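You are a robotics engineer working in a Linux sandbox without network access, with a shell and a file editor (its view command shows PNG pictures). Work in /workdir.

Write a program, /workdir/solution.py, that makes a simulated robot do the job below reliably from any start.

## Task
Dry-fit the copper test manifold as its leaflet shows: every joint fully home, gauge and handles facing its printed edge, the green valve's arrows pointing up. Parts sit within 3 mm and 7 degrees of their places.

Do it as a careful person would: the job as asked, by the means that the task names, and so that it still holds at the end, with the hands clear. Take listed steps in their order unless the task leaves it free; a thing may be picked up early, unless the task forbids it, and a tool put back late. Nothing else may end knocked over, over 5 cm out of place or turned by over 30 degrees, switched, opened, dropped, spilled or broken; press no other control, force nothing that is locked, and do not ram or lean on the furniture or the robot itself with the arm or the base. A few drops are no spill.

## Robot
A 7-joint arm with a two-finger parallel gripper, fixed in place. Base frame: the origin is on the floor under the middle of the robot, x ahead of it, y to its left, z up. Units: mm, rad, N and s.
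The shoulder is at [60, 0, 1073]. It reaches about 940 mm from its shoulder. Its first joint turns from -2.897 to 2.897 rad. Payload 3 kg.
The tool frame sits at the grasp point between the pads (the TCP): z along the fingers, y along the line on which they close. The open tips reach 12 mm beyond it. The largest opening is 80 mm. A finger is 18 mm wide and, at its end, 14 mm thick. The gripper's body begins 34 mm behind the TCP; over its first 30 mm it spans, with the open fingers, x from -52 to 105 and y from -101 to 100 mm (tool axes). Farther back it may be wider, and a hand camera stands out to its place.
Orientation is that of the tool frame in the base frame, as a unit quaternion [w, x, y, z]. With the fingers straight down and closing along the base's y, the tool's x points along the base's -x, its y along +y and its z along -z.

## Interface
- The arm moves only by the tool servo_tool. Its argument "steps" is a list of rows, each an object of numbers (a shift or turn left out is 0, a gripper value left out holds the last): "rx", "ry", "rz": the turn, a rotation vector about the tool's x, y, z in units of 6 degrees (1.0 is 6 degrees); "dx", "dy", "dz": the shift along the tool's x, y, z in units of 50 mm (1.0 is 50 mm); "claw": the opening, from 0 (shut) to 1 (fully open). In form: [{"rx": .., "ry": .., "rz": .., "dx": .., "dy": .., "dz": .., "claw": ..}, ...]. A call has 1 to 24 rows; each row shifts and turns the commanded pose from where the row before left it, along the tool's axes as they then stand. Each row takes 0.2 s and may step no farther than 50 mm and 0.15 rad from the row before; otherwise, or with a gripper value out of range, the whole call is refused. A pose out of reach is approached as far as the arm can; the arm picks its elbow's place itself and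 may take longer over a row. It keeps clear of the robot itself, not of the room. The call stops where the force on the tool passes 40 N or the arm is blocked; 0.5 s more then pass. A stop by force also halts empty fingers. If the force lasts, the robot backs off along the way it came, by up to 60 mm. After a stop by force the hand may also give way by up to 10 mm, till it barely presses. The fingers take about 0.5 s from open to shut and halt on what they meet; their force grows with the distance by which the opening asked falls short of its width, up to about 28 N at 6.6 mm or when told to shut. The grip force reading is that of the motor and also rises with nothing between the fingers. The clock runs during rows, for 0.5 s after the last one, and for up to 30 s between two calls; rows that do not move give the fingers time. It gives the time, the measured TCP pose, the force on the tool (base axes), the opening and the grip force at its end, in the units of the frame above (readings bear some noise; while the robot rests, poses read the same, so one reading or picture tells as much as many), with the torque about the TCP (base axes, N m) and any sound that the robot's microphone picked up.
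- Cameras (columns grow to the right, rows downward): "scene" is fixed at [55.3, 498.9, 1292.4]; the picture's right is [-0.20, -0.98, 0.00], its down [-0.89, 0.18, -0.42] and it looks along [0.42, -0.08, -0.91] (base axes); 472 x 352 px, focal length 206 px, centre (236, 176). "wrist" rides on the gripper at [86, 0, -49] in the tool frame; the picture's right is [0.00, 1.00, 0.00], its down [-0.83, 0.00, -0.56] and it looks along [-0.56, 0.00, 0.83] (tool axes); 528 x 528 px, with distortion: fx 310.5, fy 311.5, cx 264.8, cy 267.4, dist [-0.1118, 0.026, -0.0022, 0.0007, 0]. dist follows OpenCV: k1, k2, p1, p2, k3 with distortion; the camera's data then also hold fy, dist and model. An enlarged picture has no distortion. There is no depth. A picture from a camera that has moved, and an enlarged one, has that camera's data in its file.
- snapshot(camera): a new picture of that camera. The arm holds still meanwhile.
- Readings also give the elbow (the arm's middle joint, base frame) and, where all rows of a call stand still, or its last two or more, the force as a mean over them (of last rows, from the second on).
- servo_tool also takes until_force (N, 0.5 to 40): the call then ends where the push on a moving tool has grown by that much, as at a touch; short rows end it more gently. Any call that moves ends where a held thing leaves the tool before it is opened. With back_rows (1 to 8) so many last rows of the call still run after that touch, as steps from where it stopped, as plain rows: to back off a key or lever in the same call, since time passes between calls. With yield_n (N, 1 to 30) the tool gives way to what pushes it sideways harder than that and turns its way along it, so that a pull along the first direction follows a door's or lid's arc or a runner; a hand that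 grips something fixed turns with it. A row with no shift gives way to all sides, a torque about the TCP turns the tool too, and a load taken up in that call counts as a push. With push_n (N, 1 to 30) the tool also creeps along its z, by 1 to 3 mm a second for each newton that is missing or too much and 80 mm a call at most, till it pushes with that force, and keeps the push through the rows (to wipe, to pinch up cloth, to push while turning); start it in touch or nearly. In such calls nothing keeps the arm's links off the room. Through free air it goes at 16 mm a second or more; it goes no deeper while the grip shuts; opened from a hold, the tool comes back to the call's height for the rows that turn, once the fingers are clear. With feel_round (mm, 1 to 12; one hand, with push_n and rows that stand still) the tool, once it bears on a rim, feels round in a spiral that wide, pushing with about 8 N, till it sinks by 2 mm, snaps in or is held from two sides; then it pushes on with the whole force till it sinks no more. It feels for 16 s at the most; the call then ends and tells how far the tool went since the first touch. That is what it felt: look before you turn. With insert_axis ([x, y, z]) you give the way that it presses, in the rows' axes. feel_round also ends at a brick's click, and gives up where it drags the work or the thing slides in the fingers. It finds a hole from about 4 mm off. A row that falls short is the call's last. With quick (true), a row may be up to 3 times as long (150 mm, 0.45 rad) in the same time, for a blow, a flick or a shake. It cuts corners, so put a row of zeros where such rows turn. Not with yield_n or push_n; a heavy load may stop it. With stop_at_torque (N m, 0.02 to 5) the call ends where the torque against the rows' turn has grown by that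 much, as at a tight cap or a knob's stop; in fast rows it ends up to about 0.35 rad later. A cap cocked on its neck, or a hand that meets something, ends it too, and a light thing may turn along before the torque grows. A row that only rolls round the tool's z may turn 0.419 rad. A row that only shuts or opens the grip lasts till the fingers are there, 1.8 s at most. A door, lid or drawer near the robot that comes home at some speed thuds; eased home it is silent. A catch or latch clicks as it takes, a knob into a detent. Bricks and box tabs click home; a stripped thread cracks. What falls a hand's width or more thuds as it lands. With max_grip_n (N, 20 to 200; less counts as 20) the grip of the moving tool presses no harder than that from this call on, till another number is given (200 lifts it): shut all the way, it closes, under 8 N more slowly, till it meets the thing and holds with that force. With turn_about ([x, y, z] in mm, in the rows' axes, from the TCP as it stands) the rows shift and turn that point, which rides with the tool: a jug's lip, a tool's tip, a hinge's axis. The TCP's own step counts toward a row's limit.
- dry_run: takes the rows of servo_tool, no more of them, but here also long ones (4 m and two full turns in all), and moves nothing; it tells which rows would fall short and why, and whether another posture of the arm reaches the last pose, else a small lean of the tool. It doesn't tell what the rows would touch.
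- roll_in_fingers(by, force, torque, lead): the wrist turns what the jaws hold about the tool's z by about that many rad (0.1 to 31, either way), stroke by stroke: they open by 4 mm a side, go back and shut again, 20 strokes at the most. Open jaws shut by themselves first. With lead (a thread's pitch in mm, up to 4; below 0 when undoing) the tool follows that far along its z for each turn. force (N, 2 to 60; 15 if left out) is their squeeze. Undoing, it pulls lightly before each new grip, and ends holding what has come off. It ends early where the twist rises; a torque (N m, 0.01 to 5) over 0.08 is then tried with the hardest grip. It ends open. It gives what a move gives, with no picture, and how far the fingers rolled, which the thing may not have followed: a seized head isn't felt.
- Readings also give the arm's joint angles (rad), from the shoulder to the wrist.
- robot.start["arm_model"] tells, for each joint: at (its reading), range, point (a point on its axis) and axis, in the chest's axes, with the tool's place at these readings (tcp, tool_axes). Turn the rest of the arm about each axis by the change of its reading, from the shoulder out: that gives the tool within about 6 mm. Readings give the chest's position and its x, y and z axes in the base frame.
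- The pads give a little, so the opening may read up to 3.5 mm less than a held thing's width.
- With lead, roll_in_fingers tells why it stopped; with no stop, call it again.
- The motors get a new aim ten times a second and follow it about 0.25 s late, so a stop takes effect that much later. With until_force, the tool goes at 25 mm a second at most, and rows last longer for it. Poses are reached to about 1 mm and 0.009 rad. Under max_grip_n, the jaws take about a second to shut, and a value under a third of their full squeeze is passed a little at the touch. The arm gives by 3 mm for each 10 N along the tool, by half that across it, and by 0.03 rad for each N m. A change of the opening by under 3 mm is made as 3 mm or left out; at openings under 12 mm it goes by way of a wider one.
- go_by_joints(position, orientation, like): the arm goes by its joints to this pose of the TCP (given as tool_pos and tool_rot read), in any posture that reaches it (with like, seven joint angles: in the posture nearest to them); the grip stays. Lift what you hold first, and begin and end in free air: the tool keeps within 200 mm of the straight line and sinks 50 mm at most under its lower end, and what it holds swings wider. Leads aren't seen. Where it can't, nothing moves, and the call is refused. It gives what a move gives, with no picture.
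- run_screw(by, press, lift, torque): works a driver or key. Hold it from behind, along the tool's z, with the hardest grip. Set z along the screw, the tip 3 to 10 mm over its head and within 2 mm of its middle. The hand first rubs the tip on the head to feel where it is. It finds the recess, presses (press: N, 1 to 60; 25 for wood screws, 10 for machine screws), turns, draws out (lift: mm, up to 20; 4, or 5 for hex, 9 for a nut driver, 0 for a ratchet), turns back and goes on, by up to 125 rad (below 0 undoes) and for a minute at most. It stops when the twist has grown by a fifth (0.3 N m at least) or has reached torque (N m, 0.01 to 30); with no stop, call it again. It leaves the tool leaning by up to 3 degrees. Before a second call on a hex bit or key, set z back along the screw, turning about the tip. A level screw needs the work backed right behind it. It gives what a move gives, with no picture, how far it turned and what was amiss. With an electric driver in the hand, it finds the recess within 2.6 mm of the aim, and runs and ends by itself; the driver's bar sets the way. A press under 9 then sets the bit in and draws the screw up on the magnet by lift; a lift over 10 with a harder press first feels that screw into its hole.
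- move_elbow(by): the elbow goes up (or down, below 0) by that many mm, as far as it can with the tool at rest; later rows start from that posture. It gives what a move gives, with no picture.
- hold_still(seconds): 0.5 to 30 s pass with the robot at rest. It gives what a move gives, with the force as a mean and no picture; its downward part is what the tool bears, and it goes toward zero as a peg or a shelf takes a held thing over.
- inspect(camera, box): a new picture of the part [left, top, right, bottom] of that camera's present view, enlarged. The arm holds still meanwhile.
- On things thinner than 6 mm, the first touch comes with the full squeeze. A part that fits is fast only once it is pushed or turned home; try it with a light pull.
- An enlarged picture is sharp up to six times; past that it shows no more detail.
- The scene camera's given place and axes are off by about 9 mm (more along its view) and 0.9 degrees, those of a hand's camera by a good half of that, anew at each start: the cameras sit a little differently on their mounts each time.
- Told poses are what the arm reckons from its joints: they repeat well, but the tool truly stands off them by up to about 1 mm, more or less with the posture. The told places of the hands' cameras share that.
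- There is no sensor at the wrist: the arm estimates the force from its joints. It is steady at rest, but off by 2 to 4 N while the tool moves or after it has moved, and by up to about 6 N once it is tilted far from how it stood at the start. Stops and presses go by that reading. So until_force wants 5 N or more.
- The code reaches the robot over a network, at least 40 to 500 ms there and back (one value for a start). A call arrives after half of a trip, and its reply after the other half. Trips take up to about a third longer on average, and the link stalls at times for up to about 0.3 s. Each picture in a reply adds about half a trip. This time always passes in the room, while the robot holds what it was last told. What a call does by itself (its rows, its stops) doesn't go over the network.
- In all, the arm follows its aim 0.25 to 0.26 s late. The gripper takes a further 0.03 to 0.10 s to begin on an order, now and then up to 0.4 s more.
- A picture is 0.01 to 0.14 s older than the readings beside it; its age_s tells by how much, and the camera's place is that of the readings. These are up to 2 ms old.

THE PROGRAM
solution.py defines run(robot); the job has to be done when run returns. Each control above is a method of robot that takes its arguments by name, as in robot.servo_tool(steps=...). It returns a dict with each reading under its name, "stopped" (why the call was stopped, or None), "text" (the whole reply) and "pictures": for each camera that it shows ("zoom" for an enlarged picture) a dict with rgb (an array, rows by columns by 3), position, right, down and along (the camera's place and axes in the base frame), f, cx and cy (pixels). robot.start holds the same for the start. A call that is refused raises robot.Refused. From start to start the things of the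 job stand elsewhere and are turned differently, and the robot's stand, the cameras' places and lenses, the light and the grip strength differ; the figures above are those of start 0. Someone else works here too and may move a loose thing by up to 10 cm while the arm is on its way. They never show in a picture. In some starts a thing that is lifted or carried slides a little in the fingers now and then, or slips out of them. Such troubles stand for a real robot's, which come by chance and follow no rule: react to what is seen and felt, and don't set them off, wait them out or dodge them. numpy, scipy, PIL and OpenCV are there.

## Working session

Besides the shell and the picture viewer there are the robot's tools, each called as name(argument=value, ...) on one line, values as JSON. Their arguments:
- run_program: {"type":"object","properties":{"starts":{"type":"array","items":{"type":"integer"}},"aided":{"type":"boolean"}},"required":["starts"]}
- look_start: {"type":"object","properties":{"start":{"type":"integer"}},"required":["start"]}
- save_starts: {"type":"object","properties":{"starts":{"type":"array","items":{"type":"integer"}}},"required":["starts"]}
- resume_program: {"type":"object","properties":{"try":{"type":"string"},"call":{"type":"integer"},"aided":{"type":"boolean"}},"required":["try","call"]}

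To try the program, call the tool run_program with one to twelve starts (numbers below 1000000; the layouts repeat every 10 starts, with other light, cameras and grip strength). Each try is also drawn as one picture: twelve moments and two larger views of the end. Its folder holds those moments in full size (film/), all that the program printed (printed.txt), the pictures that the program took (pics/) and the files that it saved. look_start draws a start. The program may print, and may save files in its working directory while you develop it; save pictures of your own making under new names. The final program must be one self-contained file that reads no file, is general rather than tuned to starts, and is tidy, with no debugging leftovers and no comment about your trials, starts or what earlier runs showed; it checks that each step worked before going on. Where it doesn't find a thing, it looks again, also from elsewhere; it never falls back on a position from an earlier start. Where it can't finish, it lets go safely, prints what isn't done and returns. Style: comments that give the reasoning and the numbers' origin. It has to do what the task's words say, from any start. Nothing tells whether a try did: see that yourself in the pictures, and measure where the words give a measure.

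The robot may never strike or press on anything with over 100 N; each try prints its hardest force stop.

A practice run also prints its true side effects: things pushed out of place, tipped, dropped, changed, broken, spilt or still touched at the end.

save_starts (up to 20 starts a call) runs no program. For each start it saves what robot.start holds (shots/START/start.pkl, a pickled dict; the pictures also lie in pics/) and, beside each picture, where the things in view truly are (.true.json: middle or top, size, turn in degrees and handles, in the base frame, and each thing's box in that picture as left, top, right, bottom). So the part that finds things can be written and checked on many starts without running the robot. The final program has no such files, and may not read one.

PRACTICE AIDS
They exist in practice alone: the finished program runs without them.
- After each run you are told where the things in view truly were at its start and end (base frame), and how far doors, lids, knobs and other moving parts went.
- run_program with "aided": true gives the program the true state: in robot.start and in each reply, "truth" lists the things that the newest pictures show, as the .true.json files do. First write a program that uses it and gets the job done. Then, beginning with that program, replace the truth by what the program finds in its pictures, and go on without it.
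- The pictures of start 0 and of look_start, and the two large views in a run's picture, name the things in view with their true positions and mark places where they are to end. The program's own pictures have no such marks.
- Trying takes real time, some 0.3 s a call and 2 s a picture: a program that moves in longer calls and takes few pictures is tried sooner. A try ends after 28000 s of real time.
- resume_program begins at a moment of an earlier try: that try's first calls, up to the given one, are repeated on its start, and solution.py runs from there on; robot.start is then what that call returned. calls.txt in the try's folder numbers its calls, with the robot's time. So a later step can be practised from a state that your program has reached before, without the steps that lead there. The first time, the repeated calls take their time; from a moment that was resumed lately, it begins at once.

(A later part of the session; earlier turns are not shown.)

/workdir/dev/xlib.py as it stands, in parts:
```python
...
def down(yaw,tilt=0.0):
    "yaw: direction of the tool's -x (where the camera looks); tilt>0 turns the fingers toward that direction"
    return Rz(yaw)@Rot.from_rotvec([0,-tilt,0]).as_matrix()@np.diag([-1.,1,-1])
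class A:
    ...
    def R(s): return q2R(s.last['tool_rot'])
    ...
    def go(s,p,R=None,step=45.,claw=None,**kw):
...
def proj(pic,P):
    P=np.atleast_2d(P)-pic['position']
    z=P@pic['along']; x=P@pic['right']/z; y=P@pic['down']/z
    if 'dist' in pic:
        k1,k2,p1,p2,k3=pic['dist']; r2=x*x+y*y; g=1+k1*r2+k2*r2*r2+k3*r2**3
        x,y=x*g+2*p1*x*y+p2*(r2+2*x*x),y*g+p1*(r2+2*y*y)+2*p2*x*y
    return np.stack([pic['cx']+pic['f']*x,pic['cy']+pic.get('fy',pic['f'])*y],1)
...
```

run_program(starts=[2], aided=true)

```text
start 2: the program crashed; ended at 80 s after 58 calls; force stops 0; side effects: none; picture: runs/004_start2/film.png
truly, at the start (base frame, mm): short copper riser middle [392.0, 9.0, 755.0], turned -14.0 degrees; blue ball cock middle [632.0, -172.0, 760.0], turned 94.0 degrees; short copper riser middle [686.0, 300.0, 755.0], turned -128.0 degrees; manifold gauge middle [420.0, -317.0, 788.0], turned -22.0 degrees; medium copper riser middle [606.0, 325.0, 785.0], turned -90.0 degrees; wheel valve middle [383.0, -408.0, 757.0], turned -88.0 degrees; hose tail middle [588.0, 20.0, 774.0], turned -98.0 degrees; medium copper riser middle [606.0, 380.0, 785.0], turned -90.0 degrees; check valve middle [381.0, -203.0, 759.0], turned -118.0 degrees; short copper riser middle [573.0, 473.0, 755.0], turned -72.0 degrees; return bend middle [455.0, 132.0, 763.0], turned -106.0 degrees; long copper riser middle [607.0, 435.0, 821.0], turned -90.0 degrees; short copper riser middle [640.0, 263.0, 755.0], turned -31.0 degrees; blue ball cock middle [692.0, -332.0, 760.0], turned 57.0 degrees; short copper riser middle [520.0, 403.0, 773.0], turned 77.0 degrees; air silencer middle [539.0, -257.0, 773.0], turned 93.0 degrees
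truly, at the end (base frame, mm): short copper riser middle [392.0, 9.0, 755.0], turned -14.0 degrees; blue ball cock middle [632.0, -172.0, 760.0], turned 94.0 degrees; manifold gauge middle [420.0, -317.0, 788.0], turned -22.0 degrees; medium copper riser middle [606.0, 325.0, 785.0], turned -90.0 degrees; wheel valve middle [383.0, -408.0, 757.0], turned -88.0 degrees; medium copper riser middle [606.0, 380.0, 785.0], turned -90.0 degrees; check valve middle [381.0, -203.0, 759.0], turned -118.0 degrees; short copper riser middle [573.0, 473.0, 755.0], turned -72.0 degrees; return bend middle [455.0, 132.0, 763.0], turned -106.0 degrees; long copper riser middle [607.0, 435.0, 821.0], turned -90.0 degrees; short copper riser middle [640.0, 263.0, 755.0], turned -31.0 degrees; blue ball cock middle [692.0, -332.0, 760.0], turned 57.0 degrees; short copper riser middle [520.0, 403.0, 773.0], turned 77.0 degrees; air silencer middle [539.0, -257.0, 773.0], turned 93.0 degrees; fittings board middle [489.0, -306.0, 747.0], turned -93.0 degrees
0. ] err [ 0.   0.  -0.2] [ 0.0007  0.0022 -0.0012] F [-0.3, -0.8, -1.2] t 39.3
go [ 262.4 -138.2  980. ] err [121.58  33.02  -0.2 ] [ 0.1018 -0.0047  0.1744] F [-0.6, 0.1, 0.2] t 41.5
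go [ 262.4 -138.2  872.6] err [121.68  32.92 107.1 ] [ 0.1004 -0.0023  0.1748] F [-0.6, 0.2, 0.2] t 42.7
go [ 384.1 -105.3  980. ] err [ 0.   0.  -0.3] [0. 0. 0.] F [-0.6, 0.1, 0.2] t 45.4
go [ 301.4 -252.2  980. ] err [ 82.68 146.92  -0.3 ] [ 0.1004 -0.0023  0.1748] F [-0.5, 0.2, 0.2] t 46.5
go [ 301.4 -252.2  901.6] err [ 82.68 146.92  78.1 ] [ 0.1004 -0.0023  0.1748] F [-0.5, 0.1, 0.3] t 47.7
go [ 384.1 -105.3  980. ] err [ 0.   0.  -0.3] [0. 0. 0.] F [-0.6, 0.2, 0.3] t 50.4
go [ 423.9 -181.9  980. ] err [0.35 0.73 0.2 ] [ 0.0002  0.0022 -0.0029] F [0.2, 0.3, -0.7] t 52.8
go [ 423.9 -181.9  901.6] err [-0.45 -0.77  0.1 ] [ 0.0029 -0.0005 -0.0036] F [0.7, -1.1, 0.7] t 55.1
go [ 423.5 -182.7  980. ] err [-0.2  0.8  0.8] [-0.0027  0.      0.0007] F [-0.7, 1.2, -0.5] t 58.0
go [ 253.9 -368.1  980. ] err [ 0.19 -0.13 -0.7 ] [-0.0035 -0.004   0.0023] F [-0.3, 0.5, 0.1] t 61.0
go [ 253.9 -368.1  870.6] err [-1.41 -0.33  0.5 ] [ 0.0037 -0.0015 -0.0037] F [-2.2, 0.8, 0.2] t 62.6
go [ 252.5 -368.4  980. ] err [ 0.9 -0.4 -0.3] [0.0008 0.002  0.0018] F [-0.7, 0.3, -0.1] t 65.8
go [ 382.9 -272.9  980. ] err [ 0.01 -0.63 -0.4 ] [ 0.0039 -0.0005  0.0027] F [0.1, -0.8, 0.4] t 68.8
go [ 382.9 -272.9  870.6] err [ 0.41 -0.03 -0.  ] [ 0.0059 -0.0005 -0.0008] F [-0.2, -0.4, 0.6] t 71.5
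go [ 383.3 -272.9  980. ] err [-0.9  1.4 -0.3] [-0.0066  0.0031 -0.0026] F [0.5, -0.2, -1.0] t 74.6
go [319.9 132.  980. ] err [  40.93 -263.1     0.3 ] [ 0.5101 -0.0012  0.887 ] F [-1.3, 0.6, -0.3] t 77.3
go [319.9 132.  876.6] err [  40.93 -262.9   103.7 ] [5.102e-01 8.000e-04 8.872e-01] F [-1.2, 0.9, -0.4] t 78.5
Traceback (most recent call last):
  File "solution.py", line 72, in run
    zoom(a,pic,P,110)
    ~~~~^^^^^^^^^^^^^
  File "solution.py", line 56, in zoom
    return a.r.inspect(camera='wrist',box=box)
           ~~~~~~~~~~~^^^^^^^^^^^^^^^^^^^^^^^^
Refused: 1427955 is not a number from 0 to 528
```

```bash
cd /workdir; cat > dev/mont.py <<'E'
import cv2,numpy as np,sys,glob
# usage: mont.py out cols scale flip files...
out,cols,sc,flip=sys.argv[1],int(sys.argv[2]),float(sys.argv[3]),int(sys.argv[4])
ims=[]
for f in sys.argv[5:]:
    im=cv2.imread(f)
    if flip: im=im[::-1,::-1].copy()
    c=np.zeros((528,528,3),np.uint8); h,w=im.shape[:2]
    if max(h,w)!=528: k=528/max(h,w); im=cv2.resize(im,(int(w*k),int(h*k)),interpolation=cv2.INTER_CUBIC); h,w=im.shape[:2]
    c[:h,:w]=im
    c=cv2.resize(c,None,fx=sc,fy=sc,interpolation=cv2.INTER_CUBIC if sc>1 else cv2.INTER_AREA)
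    cv2.putText(c,f.split('/')[-1][:-4],(4,14),0,0.5,(0,255,255),1)
    ims.append(c)
while len(ims)%cols: ims.append(ims[0]*0)
cv2.imwrite(out,np.vstack([np.hstack(ims[i:i+cols]) for i in range(0,len(ims),cols)]))
E
ls runs/004_start2/pics/*zoom.png; z=(runs/004_start2/pics/*zoom.png); python3 dev/mont.py view/a.png 3 1 1 ${z[@]:0:6};  python3 dev/mont.py view/b.png 3 1 1 ${z[@]:6:9}; cat runs/004_start2/printed.txt | head -20
```

```text
runs/004_start2/pics/003_zoom.png
runs/004_start2/pics/004_zoom.png
runs/004_start2/pics/005_zoom.png
runs/004_start2/pics/007_zoom.png
runs/004_start2/pics/008_zoom.png
runs/004_start2/pics/009_zoom.png
runs/004_start2/pics/015_zoom.png
runs/004_start2/pics/021_zoom.png
runs/004_start2/pics/028_zoom.png
runs/004_start2/pics/034_zoom.png
runs/004_start2/pics/040_zoom.png
runs/004_start2/pics/046_zoom.png
runs/004_start2/pics/052_zoom.png
runs/004_start2/pics/059_zoom.png
runs/004_start2/pics/065_zoom.png
go [ 660.   60. 1000.] err [0.  0.9 0.5] [-0.0044  0.0008 -0.0008] F [-1.2, 3.2, -0.8] t 2.4
go [660.   60.9 980. ] err [-0.2 -1.1 -0.1] [ 0.0025 -0.0019  0.0014] F [-0.7, 0.4, 1.5] t 8.8
go [452.9  20.  980. ] err [-0.57  0.8  -0.5 ] [ 0.0019 -0.0052 -0.0005] F [-1.7, -0.1, -1.1] t 10.8
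go [452.9  20.  887.6] err [ 0.73 -0.6   0.3 ] [-0.0039  0.0055  0.001 ] F [-1.6, 0.3, -0.6] t 12.8
go [453.6  19.4 980. ] err [-0.8  0.4 -0.3] [ 0.0049 -0.      0.0028] F [-0.6, 0.0, -0.6] t 16.4
go [ 414.5 -204.4  980. ] err [ 0.36 -0.92  1.  ] [-0.0066  0.0038 -0.0087] F [0.1, 0.1, 0.4] t 18.6
go [ 414.5 -204.4  886.6] err [ 1.86  0.58 -0.4 ] [ 0.0011 -0.0017  0.0002] F [-0.4, -0.1, -0.8] t 20.6
go [ 416.4 -203.8  980. ] err [-1.   0.3 -0.2] [ 0.0035 -0.0044  0.0011] F [0.3, -0.1, -1.3] t 24.4
go [ 502.9 -211.9  980. ] err [ 0.49 -0.77  0.5 ] [-0.0026  0.0051  0.0037] F [-2.7, 0.5, -1.9] t 26.6
go [ 502.9 -211.9  873.6] err [-0.11  0.03 -0.3 ] [ 0.005  -0.0042  0.0034] F [-1.3, 0.0, -1.9] t 28.4
go [ 502.8 -211.9  980. ] err [-0.7 -0.6  0.2] [ 0.0013  0.0041 -0.0004] F [-2.8, 0.6, -0.5] t 31.4
go [559.  -58.3 980. ] err [0.41 0.7  0.5 ] [-0.0026 -0.0001  0.0077] F [-1.0, -0.1, -0.4] t 34.4
go [559.  -58.3 873.6] err [-0.99 -0.1   0.1 ] [-0.0032  0.0025 -0.0089] F [-0.1, -0.6, -0.9] t 36.2
go [558.  -58.4 980. ] err [ 0.   0.  -0.2] [ 0.0007  0.0022 -0.0012] F [-0.3, -0.8, -1.2] t 39.3
go [ 262.4 -138.2  980. ] err [121.58  33.02  -0.2 ] [ 0.1018 -0.0047  0.1744] F [-0.6, 0.1, 0.2] t 41.5
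go [ 262.4 -138.2  872.6] err [121.68  32.92 107.1 ] [ 0.1004 -0.0023  0.1748] F [-0.6, 0.2, 0.2] t 42.7
go [ 384.1 -105.3  980. ] err [ 0.   0.  -0.3] [0. 0. 0.] F [-0.6, 0.1, 0.2] t 45.4
go [ 301.4 -252.2  980. ] err [ 82.68 146.92  -0.3 ] [ 0.1004 -0.0023  0.1748] F [-0.5, 0.2, 0.2] t 46.5
go [ 301.4 -252.2  901.6] err [ 82.68 146.92  78.1 ] [ 0.1004 -0.0023  0.1748] F [-0.5, 0.1, 0.3] t 47.7
go [ 384.1 -105.3  980. ] err [ 0.   0.  -0.3] [0. 0. 0.] F [-0.6, 0.2, 0.3] t 50.4
```

View /workdir/view/a.png

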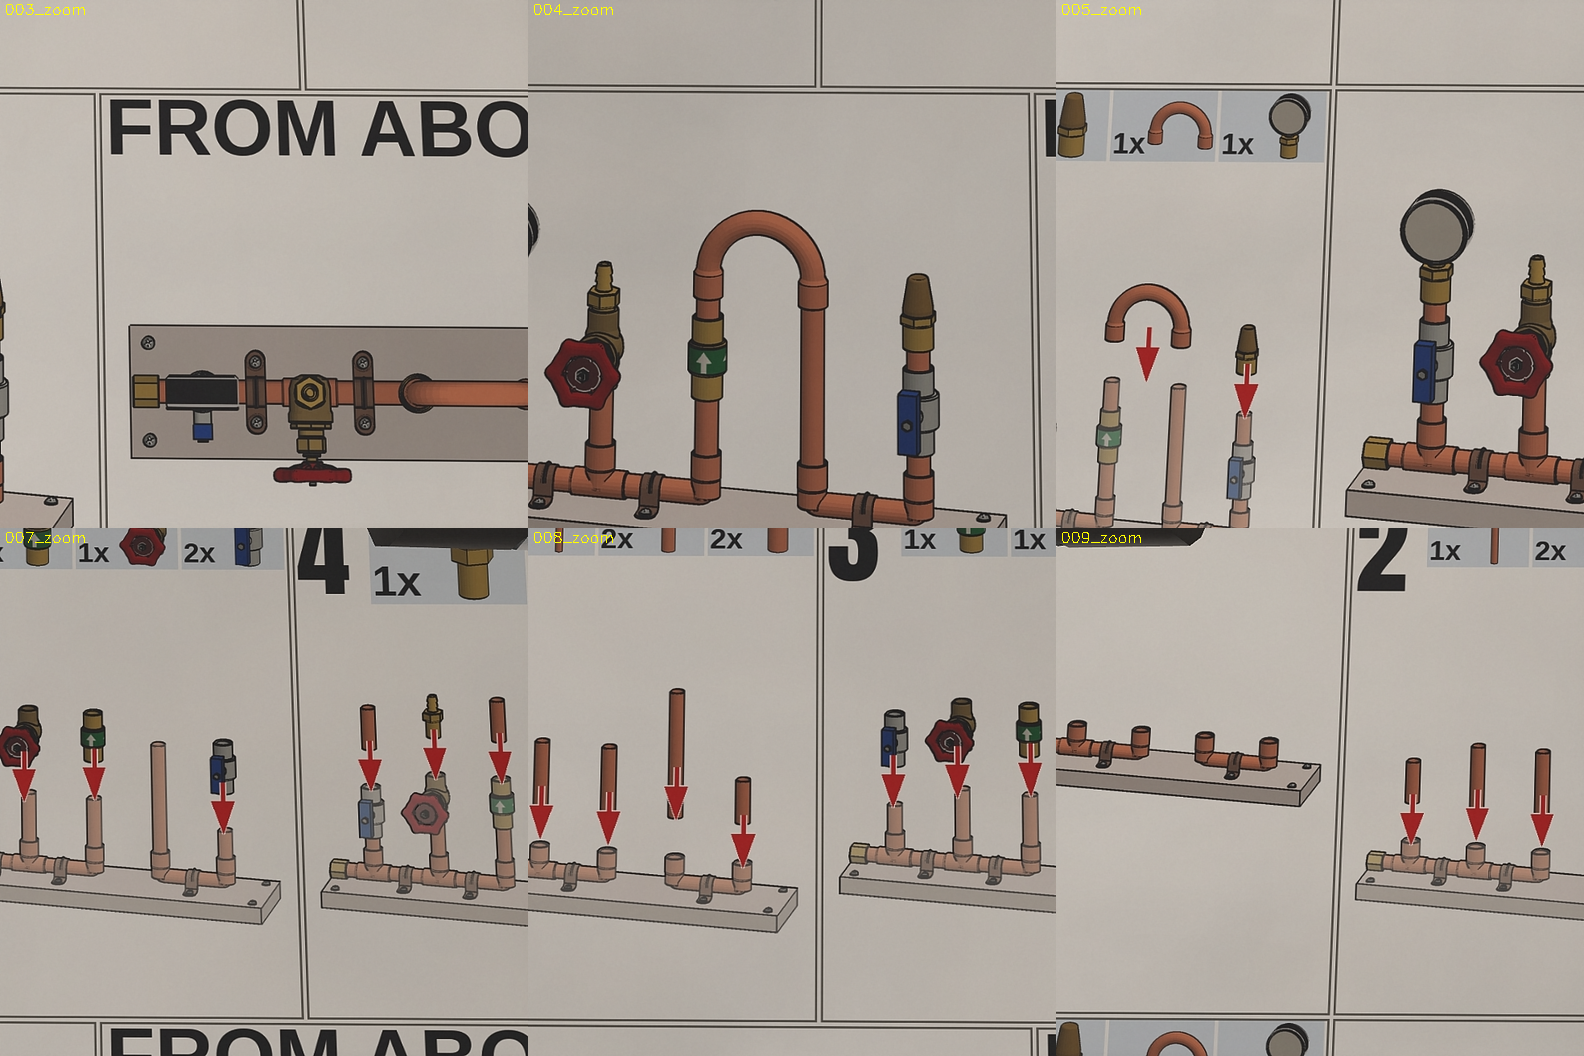

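View /workdir/view/b.png

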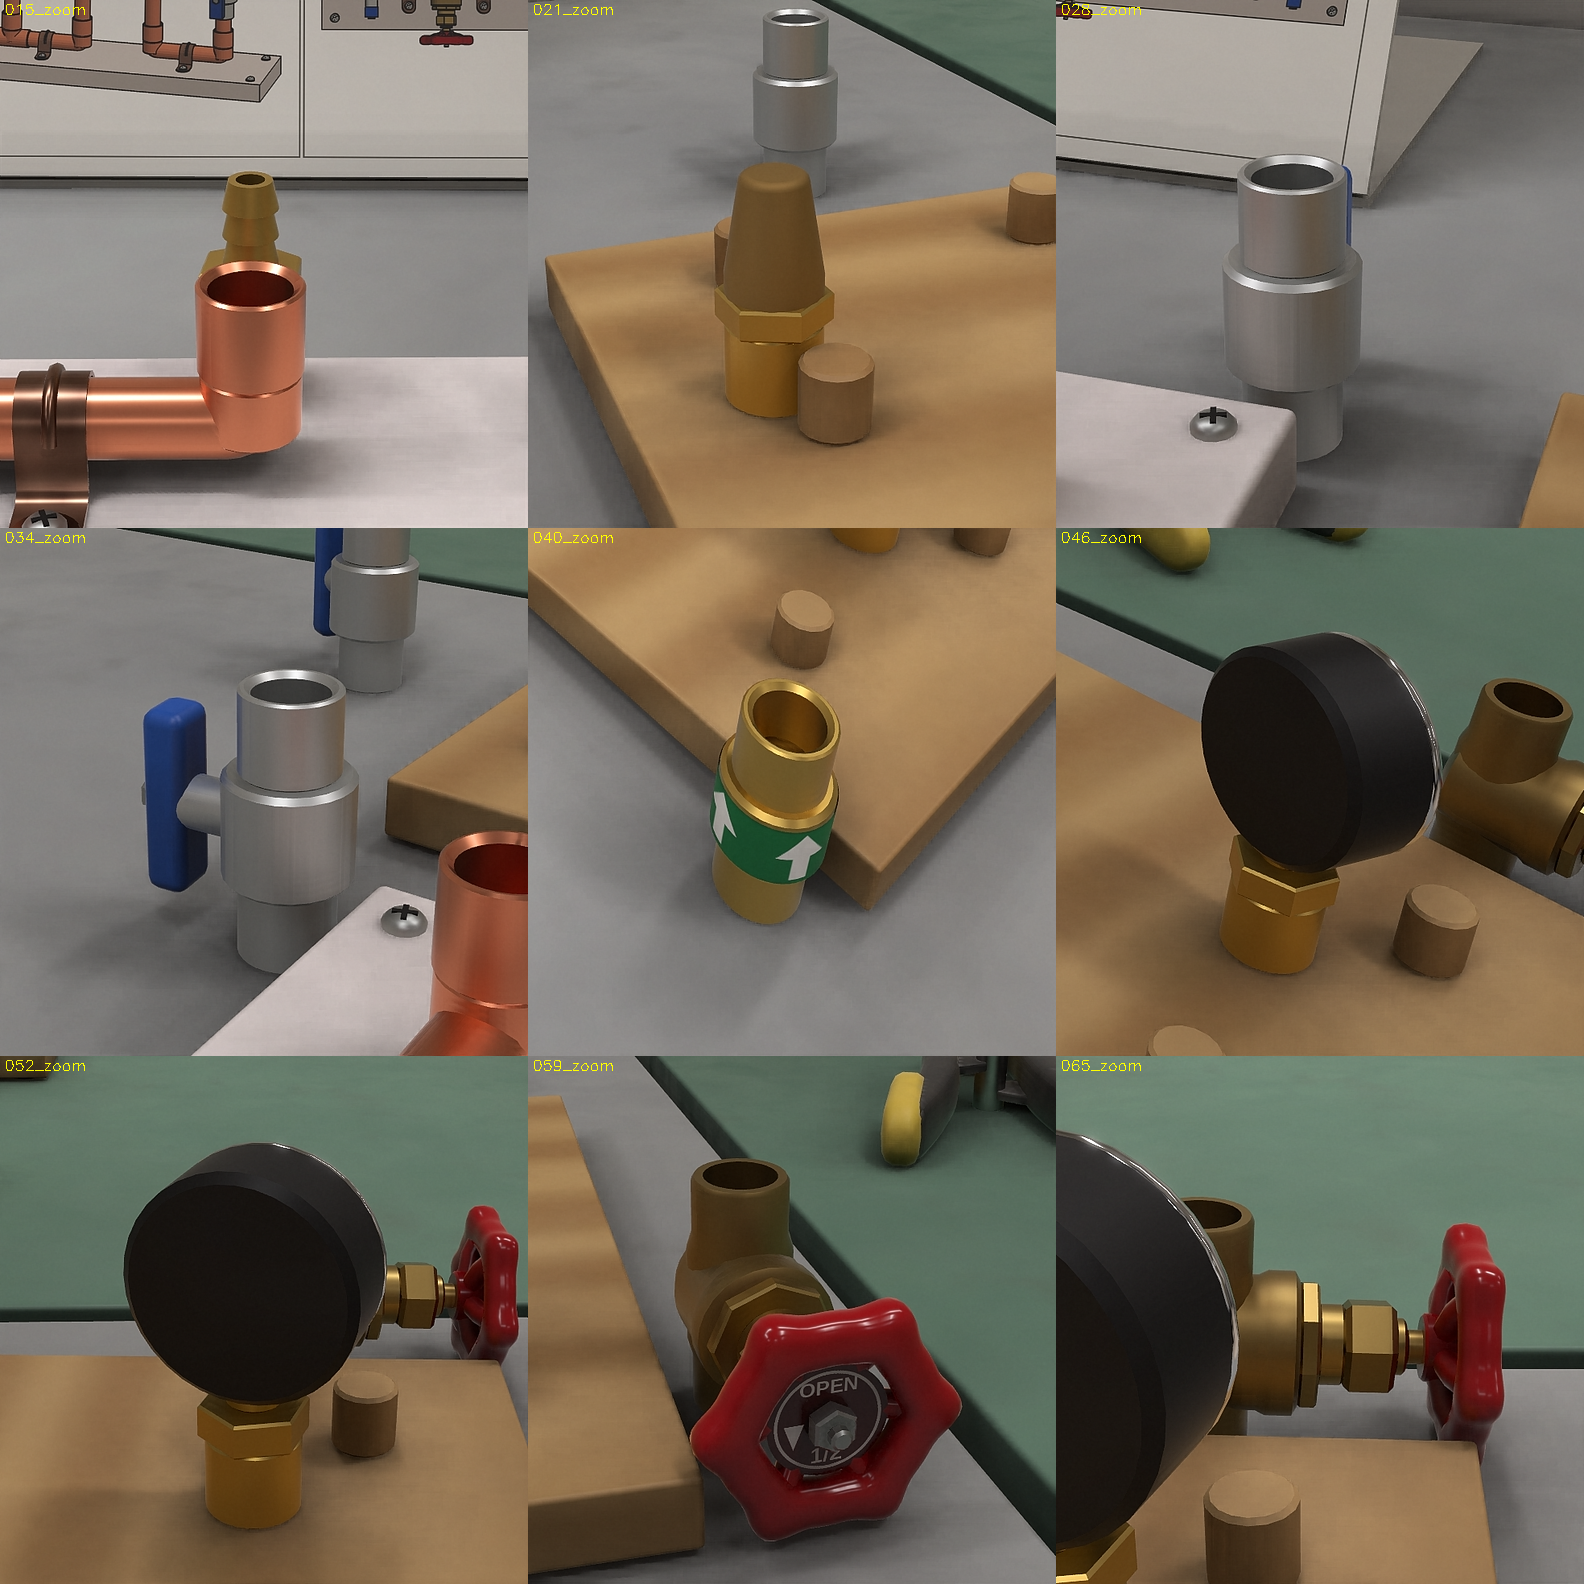

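```bash
cd /workdir; python3 - <<'E'
import pickle,numpy as np
np.set_printoptions(suppress=True,precision=3,linewidth=150)
for s in range(20):
    d=pickle.load(open(f'shots/{s}/start.pkl','rb'))
    w=d['pictures']['wrist']
    from scipy.spatial.transform import Rotation as Rot
    q=d['tool_rot'];R=Rot.from_quat([q[1],q[2],q[3],q[0]]).as_matrix()
    print(s,d['chest position'],R.T@(w['position']-d['tool_pos']),R.T@w['along'],w['f'],w['fy'],w['cx'],w['cy'],w['dist'],w['rgb'].shape,d['joint angles'][0],d['pictures']['scene']['position'])
E
cat > dev/x1.py <<'E'
def run(robot):
    a=A(robot)
    sc=robot.start['pictures']['scene']
    C=sc['position']
    def shot(size=330,off=70):
        P=a.p-a.R[:,2]*off
        u=proj(sc,P)[0]; h=size/2*sc['f']/((P-C)@sc['along'])
        r=robot.inspect(camera='scene',box=[int(max(0,u[0]-h)),int(max(0,u[1]-h)),int(min(472,u[0]+h)),int(min(352,u[1]+h))])
        out.append((a.p,a.R,a.last['grip_width'],r['pictures']['zoom']))
    out=[]
    P=np.array([450,100,1000.])
    for yaw,tilt in [(0,0),(0.8,0),(0.8,0.7),(0.8,1.3),(-0.8,0),(-0.8,0.8),(-1.6,0),(-2.4,0)]:
        a.go(P,down(yaw,tilt)); shot()
    a.go(P,down(-0.8,0.0),claw=0.25)
    shot(120,20)
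    robot.snapshot(camera='wrist')
    a.go(P,down(0.8,0.0),claw=0.25)
    shot(120,20)
    a.go([450,200,1000],down(1.6,0.8))
    a.go([450,200,1000],down(2.2,1.3))
    robot.snapshot(camera='wrist')
    pickle.dump(out,open('hand.pkl','wb'))
E
cat dev/xlib.py dev/x1.py > solution.py
```

```text
0 [-0.0, -0.2, 1073.0] [ 85.9  -0.4 -48.2] [-0.563 -0.002  0.827] 310.5 311.5 264.8 267.4 [-0.112  0.026 -0.002  0.001  0.   ] (528, 528, 3) 1.028 [  55.3  498.9 1292.4]
1 [-0.2, -0.0, 1073.1] [ 85.7  -0.1 -48.4] [-0.562 -0.     0.827] 310.5 311.5 264.8 267.4 [-0.112  0.026 -0.002  0.001  0.   ] (528, 528, 3) 0.4 [ 396.5  644.9 1452.8]
2 [0.0, 0.0, 1073.0] [ 86.    0.3 -48.4] [-0.562  0.     0.827] 310.5 311.5 264.8 267.4 [-0.112  0.026 -0.002  0.001  0.   ] (528, 528, 3) 0.613 [  56.8  494.4 1454.8]
3 [-0.1, 0.1, 1073.0] [ 86.1  -0.2 -48.3] [-0.564  0.001  0.826] 310.5 311.5 264.8 267.4 [-0.112  0.026 -0.002  0.001  0.   ] (528, 528, 3) 0.335 [  58.1 -494.2 1296. ]
4 [0.0, -0.1, 1073.0] [ 85.6  -0.4 -48.4] [-0.562 -0.001  0.827] 310.5 311.5 264.8 267.4 [-0.112  0.026 -0.002  0.001  0.   ] (528, 528, 3) 1.044 [ 396.9  645.4 1292.5]
5 [-0.0, 0.2, 1073.1] [ 85.9  -0.4 -48.5] [-0.564 -0.     0.826] 310.5 311.5 264.8 267.4 [-0.112  0.026 -0.002  0.001  0.   ] (528, 528, 3) 1.169 [ 397.3  495.9 1452.2]
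6 [-0.1, 0.1, 1073.0] [ 86.    0.3 -48. ] [-0.563 -0.001  0.827] 310.5 311.5 264.8 267.4 [-0.112  0.026 -0.002  0.001  0.   ] (528, 528, 3) 1.346 [ 218.8  648.2 1291.4]
7 [-0.1, 0.1, 1072.8] [ 86.298  -0.025 -48.627] [-0.563 -0.002  0.826] 310.5 311.5 264.8 267.4 [-0.112  0.026 -0.002  0.001  0.   ] (528, 528, 3) -0.051 [ 397.6  643.8 1453.1]
8 [0.2, -0.1, 1073.1] [ 86.    0.4 -48.5] [-0.562  0.     0.827] 310.5 311.5 264.8 267.4 [-0.112  0.026 -0.002  0.001  0.   ] (528, 528, 3) 0.527 [  58.8 -643.9 1457. ]
9 [0.0, 0.0, 1072.8] [ 85.999  -0.348 -48.2  ] [-0.562 -0.     0.827] 310.5 311.5 264.8 267.4 [-0.112  0.026 -0.002  0.001  0.   ] (528, 528, 3) 0.648 [  55.3  494.1 1294. ]
10 [0.1, 0.2, 1072.8] [ 86.3  -0.1 -48.1] [-0.563  0.001  0.826] 310.5 311.5 264.8 267.4 [-0.112  0.026 -0.002  0.001  0.   ] (528, 528, 3) 0.435 [  58.5  650.4 1294.5]
11 [-0.0, -0.0, 1072.9] [ 86.3   0.1 -48.6] [-0.563  0.002  0.827] 310.5 311.5 264.8 267.4 [-0.112  0.026 -0.002  0.001  0.   ] (528, 528, 3) 1.436 [ 396.6  644.5 1453. ]
12 [-0.0, 0.0, 1073.1] [ 86.4  -0.3 -48.1] [-0.562 -0.002  0.827] 310.5 311.5 264.8 267.4 [-0.112  0.026 -0.002  0.001  0.   ] (528, 528, 3) 0.276 [ 222.4 -640.5 1295.8]
13 [0.0, -0.0, 1073.1] [ 86.2  -0.5 -48. ] [-0.562 -0.001  0.827] 310.5 311.5 264.8 267.4 [-0.112  0.026 -0.002  0.001  0.   ] (528, 528, 3) 1.002 [ 401.8 -488.2 1451.5]
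14 [0.0, -0.1, 1073.0] [ 86.001  -0.228 -48.7  ] [-0.563 -0.001  0.827] 310.5 311.5 264.8 267.4 [-0.112  0.026 -0.002  0.001  0.   ] (528, 528, 3) 1.377 [ 400.6 -490.5 1455.4]
15 [-0.1, -0.1, 1073.2] [ 85.8   0.3 -48.1] [-0.563 -0.     0.827] 310.5 311.5 264.8 267.4 [-0.112  0.026 -0.002  0.001  0.   ] (528, 528, 3) 0.773 [  58.2  651.3 1454.3]
16 [-0.0, 0.1, 1072.8] [ 85.6  -0.2 -48.5] [-0.563  0.002  0.827] 310.5 311.5 264.8 267.4 [-0.112  0.026 -0.002  0.001  0.   ] (528, 528, 3) 0.401 [  56.   502.9 1453.1]
17 [-0.1, -0.2, 1072.9] [ 85.8   0.3 -48.2] [-0.562 -0.001  0.827] 310.5 311.5 264.8 267.4 [-0.112  0.026 -0.002  0.001  0.   ] (528, 528, 3) 0.719 [ 225.  -492.9 1454.6]
18 [0.0, -0.1, 1073.0] [ 86.      0.272 -48.5  ] [-0.562 -0.001  0.827] 310.5 311.5 264.8 267.4 [-0.112  0.026 -0.002  0.001  0.   ] (528, 528, 3) -0.18 [ 223.   641.9 1454.6]
19 [0.0, -0.2, 1072.9] [ 86.    0.4 -48. ] [-0.563  0.001  0.827] 310.5 311.5 264.8 267.4 [-0.112  0.026 -0.002  0.001  0.   ] (528, 528, 3) -0.031 [  56.9  642.3 1296.5]
```

run_program(starts=[9])

```text
start 9: the program ran to its end; ended at 26 s after 24 calls; force stops 0; side effects: none; picture: runs/005_start9/film.png
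truly, at the start (base frame, mm): short copper riser middle [534.0, 316.0, 774.0], turned 162.0 degrees; blue ball cock middle [390.0, 45.0, 760.0], turned -158.0 degrees; short copper riser middle [403.0, 177.0, 755.0], turned -33.0 degrees; manifold gauge middle [602.0, -24.0, 789.0], turned 124.0 degrees; medium copper riser middle [577.0, 360.0, 785.0], turned -82.0 degrees; wheel valve middle [319.0, -121.0, 757.0], turned 157.0 degrees; hose tail middle [341.0, 358.0, 755.0], turned 13.0 degrees; medium copper riser middle [569.0, 414.0, 785.0], turned -82.0 degrees; check valve middle [469.0, -26.0, 759.0], turned -2.0 degrees; short copper riser middle [313.0, 401.0, 755.0], turned -2.0 degrees; return bend middle [471.0, 587.0, 763.0], turned 149.0 degrees; long copper riser middle [561.0, 469.0, 821.0], turned -82.0 degrees; short copper riser middle [527.0, 32.0, 774.0], turned 89.0 degrees; blue ball cock middle [478.0, -330.0, 760.0], turned 95.0 degrees; short copper riser middle [591.0, 551.0, 755.0], turned -118.0 degrees; air silencer middle [685.0, 73.0, 755.0], turned -89.0 degrees
truly, at the end (base frame, mm): short copper riser middle [534.0, 316.0, 774.0], turned 162.0 degrees; blue ball cock middle [390.0, 45.0, 760.0], turned -158.0 degrees; short copper riser middle [403.0, 177.0, 755.0], turned -33.0 degrees; manifold gauge middle [602.0, -24.0, 789.0], turned 124.0 degrees; medium copper riser middle [577.0, 360.0, 785.0], turned -82.0 degrees; wheel valve middle [319.0, -121.0, 757.0], turned 157.0 degrees; hose tail middle [341.0, 358.0, 755.0], turned 13.0 degrees; medium copper riser middle [569.0, 414.0, 785.0], turned -82.0 degrees; check valve middle [469.0, -26.0, 759.0], turned -2.0 degrees; short copper riser middle [313.0,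 401.0, 755.0], turned -2.0 degrees; return bend middle [471.0, 587.0, 763.0], turned 149.0 degrees; long copper riser middle [561.0, 469.0, 821.0], turned -82.0 degrees; short copper riser middle [527.0, 32.0, 774.0], turned 89.0 degrees; blue ball cock middle [478.0, -330.0, 760.0], turned 95.0 degrees; short copper riser middle [591.0, 551.0, 755.0], turned -118.0 degrees; air silencer middle [685.0, 73.0, 755.0], turned -89.0 degrees
go [ 450.  100. 1000.] err [ 0.  -0.5  0.2] [-0.006 -0.002  0.002] F [-0.6, -0.5, -0.6] t 1.6
go [ 450.  100. 1000.] err [ 0.   0.5 -0.1] [ 0.0006  0.0089 -0.0056] F [-0.2, 0.0, -0.2] t 3.6
go [ 450.  100. 1000.] err [0.5 0.  0.2] [ 0.0026 -0.0064  0.0024] F [-1.5, 1.3, 1.8] t 5.7
go [ 450.  100. 1000.] err [ 0.9 -1.7 -0.1] [-0.0063  0.0086 -0.006 ] F [-4.0, 1.5, 1.7] t 7.6
go [ 450.  100. 1000.] err [ 1.4 -1.2  0.3] [-1.0231 -0.987  -1.3596] F [-4.2, 2.2, 1.3] t 8.6
go [ 450.  100. 1000.] err [ 2.2 -2.1  0.4] [-1.4022 -0.382  -0.8127] F [-4.3, 2.2, 1.7] t 9.7
go [ 450.  100. 1000.] err [ 2.8 -3.1 -0.2] [-1.4981 -0.5688 -1.9734] F [-4.5, 2.0, 2.1] t 10.7
go [ 450.  100. 1000.] err [ 0.2 -0.2  0.1] [-0.0041 -0.0059 -0.0038] F [0.1, 0.2, -1.0] t 16.1
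go [ 450.  100. 1000.] err [0.3 1.2 0. ] [-0.003   0.0035  0.6264] F [0.0, -0.1, -0.2] t 18.7
go [ 450.  100. 1000.] err [-0.5  1.6  0. ] [-3.3000e-03  1.3000e-03  2.2279e+00] F [0.2, -0.1, -0.3] t 19.9
go [ 450.  200. 1000.] err [ -0.6 -96.4   1.1] [1.1859 0.0652 2.7826] F [0.4, -0.1, -0.3] t 21.0
go [ 450.  200. 1000.] err [-0.2 -1.4 -0.5] [ 0.0058 -0.0081  0.0072] F [-4.2, -1.3, 0.8] t 25.6
```

```bash
cd /workdir; ls runs/005_start9 runs/005_start9/pics | tr '\n' ' '; z=(runs/005_start9/pics/*zoom.png); w=(runs/005_start9/pics/*wrist.png); python3 dev/mont.py view/a.png 3 1 0 ${z[@]:0:4} ${z[@]:7:3} ${w[@]:1:2}
```

```text
runs/005_start9: calls.txt film film.png hand.pkl pics printed.txt solution.py  runs/005_start9/pics: 000_scene.json 000_scene.png 000_wrist.json 000_wrist.png 002_zoom.json 002_zoom.png 004_zoom.json 004_zoom.png 007_zoom.json 007_zoom.png 009_zoom.json 009_zoom.png 011_zoom.json 011_zoom.png 013_zoom.json 013_zoom.png 016_zoom.json 016_zoom.png 019_zoom.json 019_zoom.png 021_zoom.json 021_zoom.png 022_wrist.json 022_wrist.png 024_zoom.json 024_zoom.png 028_wrist.json 028_wrist.png 
```

View /workdir/view/a.png

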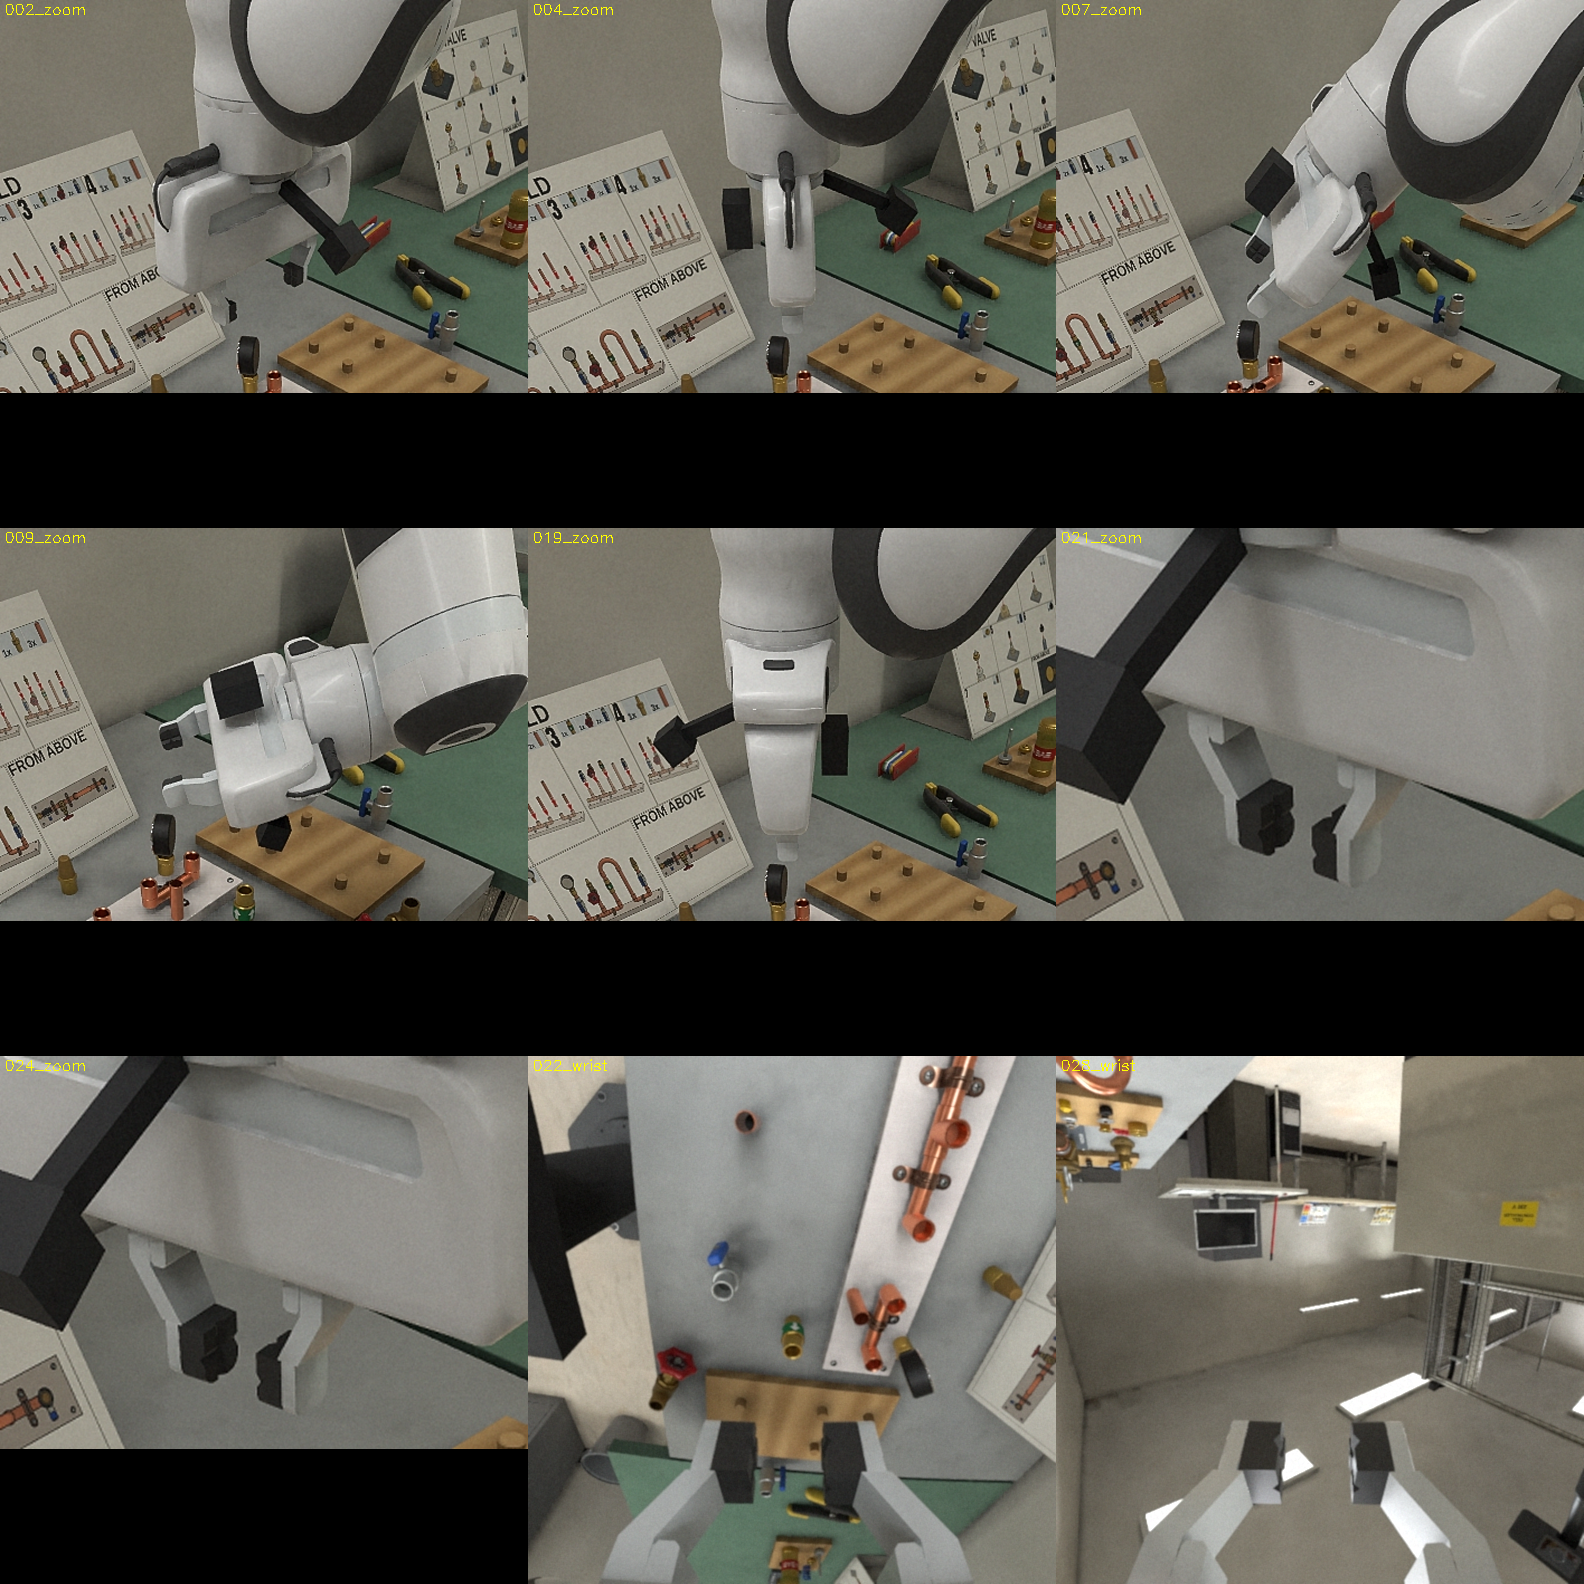

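```bash
cd /workdir; cat > dev/t.py <<'E'
import sys; sys.path.insert(0,'dev')
from xlib import *
out=pickle.load(open('runs/005_start9/hand.pkl','rb'))
ims=[]
for k,plane in [(7,'xz'),(1,'xz'),(0,'yz'),(8,'yz')]:
    p,R,w,pic=out[k]
    s=2
    im=cv2.resize(pic['rgb'][:,:,::-1],None,fx=s,fy=s,interpolation=cv2.INTER_CUBIC)
    for a in range(-120,121,20):
        for z in range(-220,21,20):
            q=np.array([a,0,z]) if plane=='xz' else np.array([0,a,z])
            u=(proj(pic,p+R@q)[0]+0.5)*s
            cv2.circle(im,(int(u[0]),int(u[1])),2,(0,0,255) if a and z else (0,255,0),-1)
            if a%40==0 and z%40==0: cv2.putText(im,f'{a},{z}',(int(u[0])+2,int(u[1])-2),0,0.35,(0,255,255),1)
    ims.append(im[:780,100:950])
cv2.imwrite('view/a.png',np.vstack([np.hstack(ims[:2]),np.hstack(ims[2:])]))
E
python3 dev/t.py
```

```text
(no output)
```

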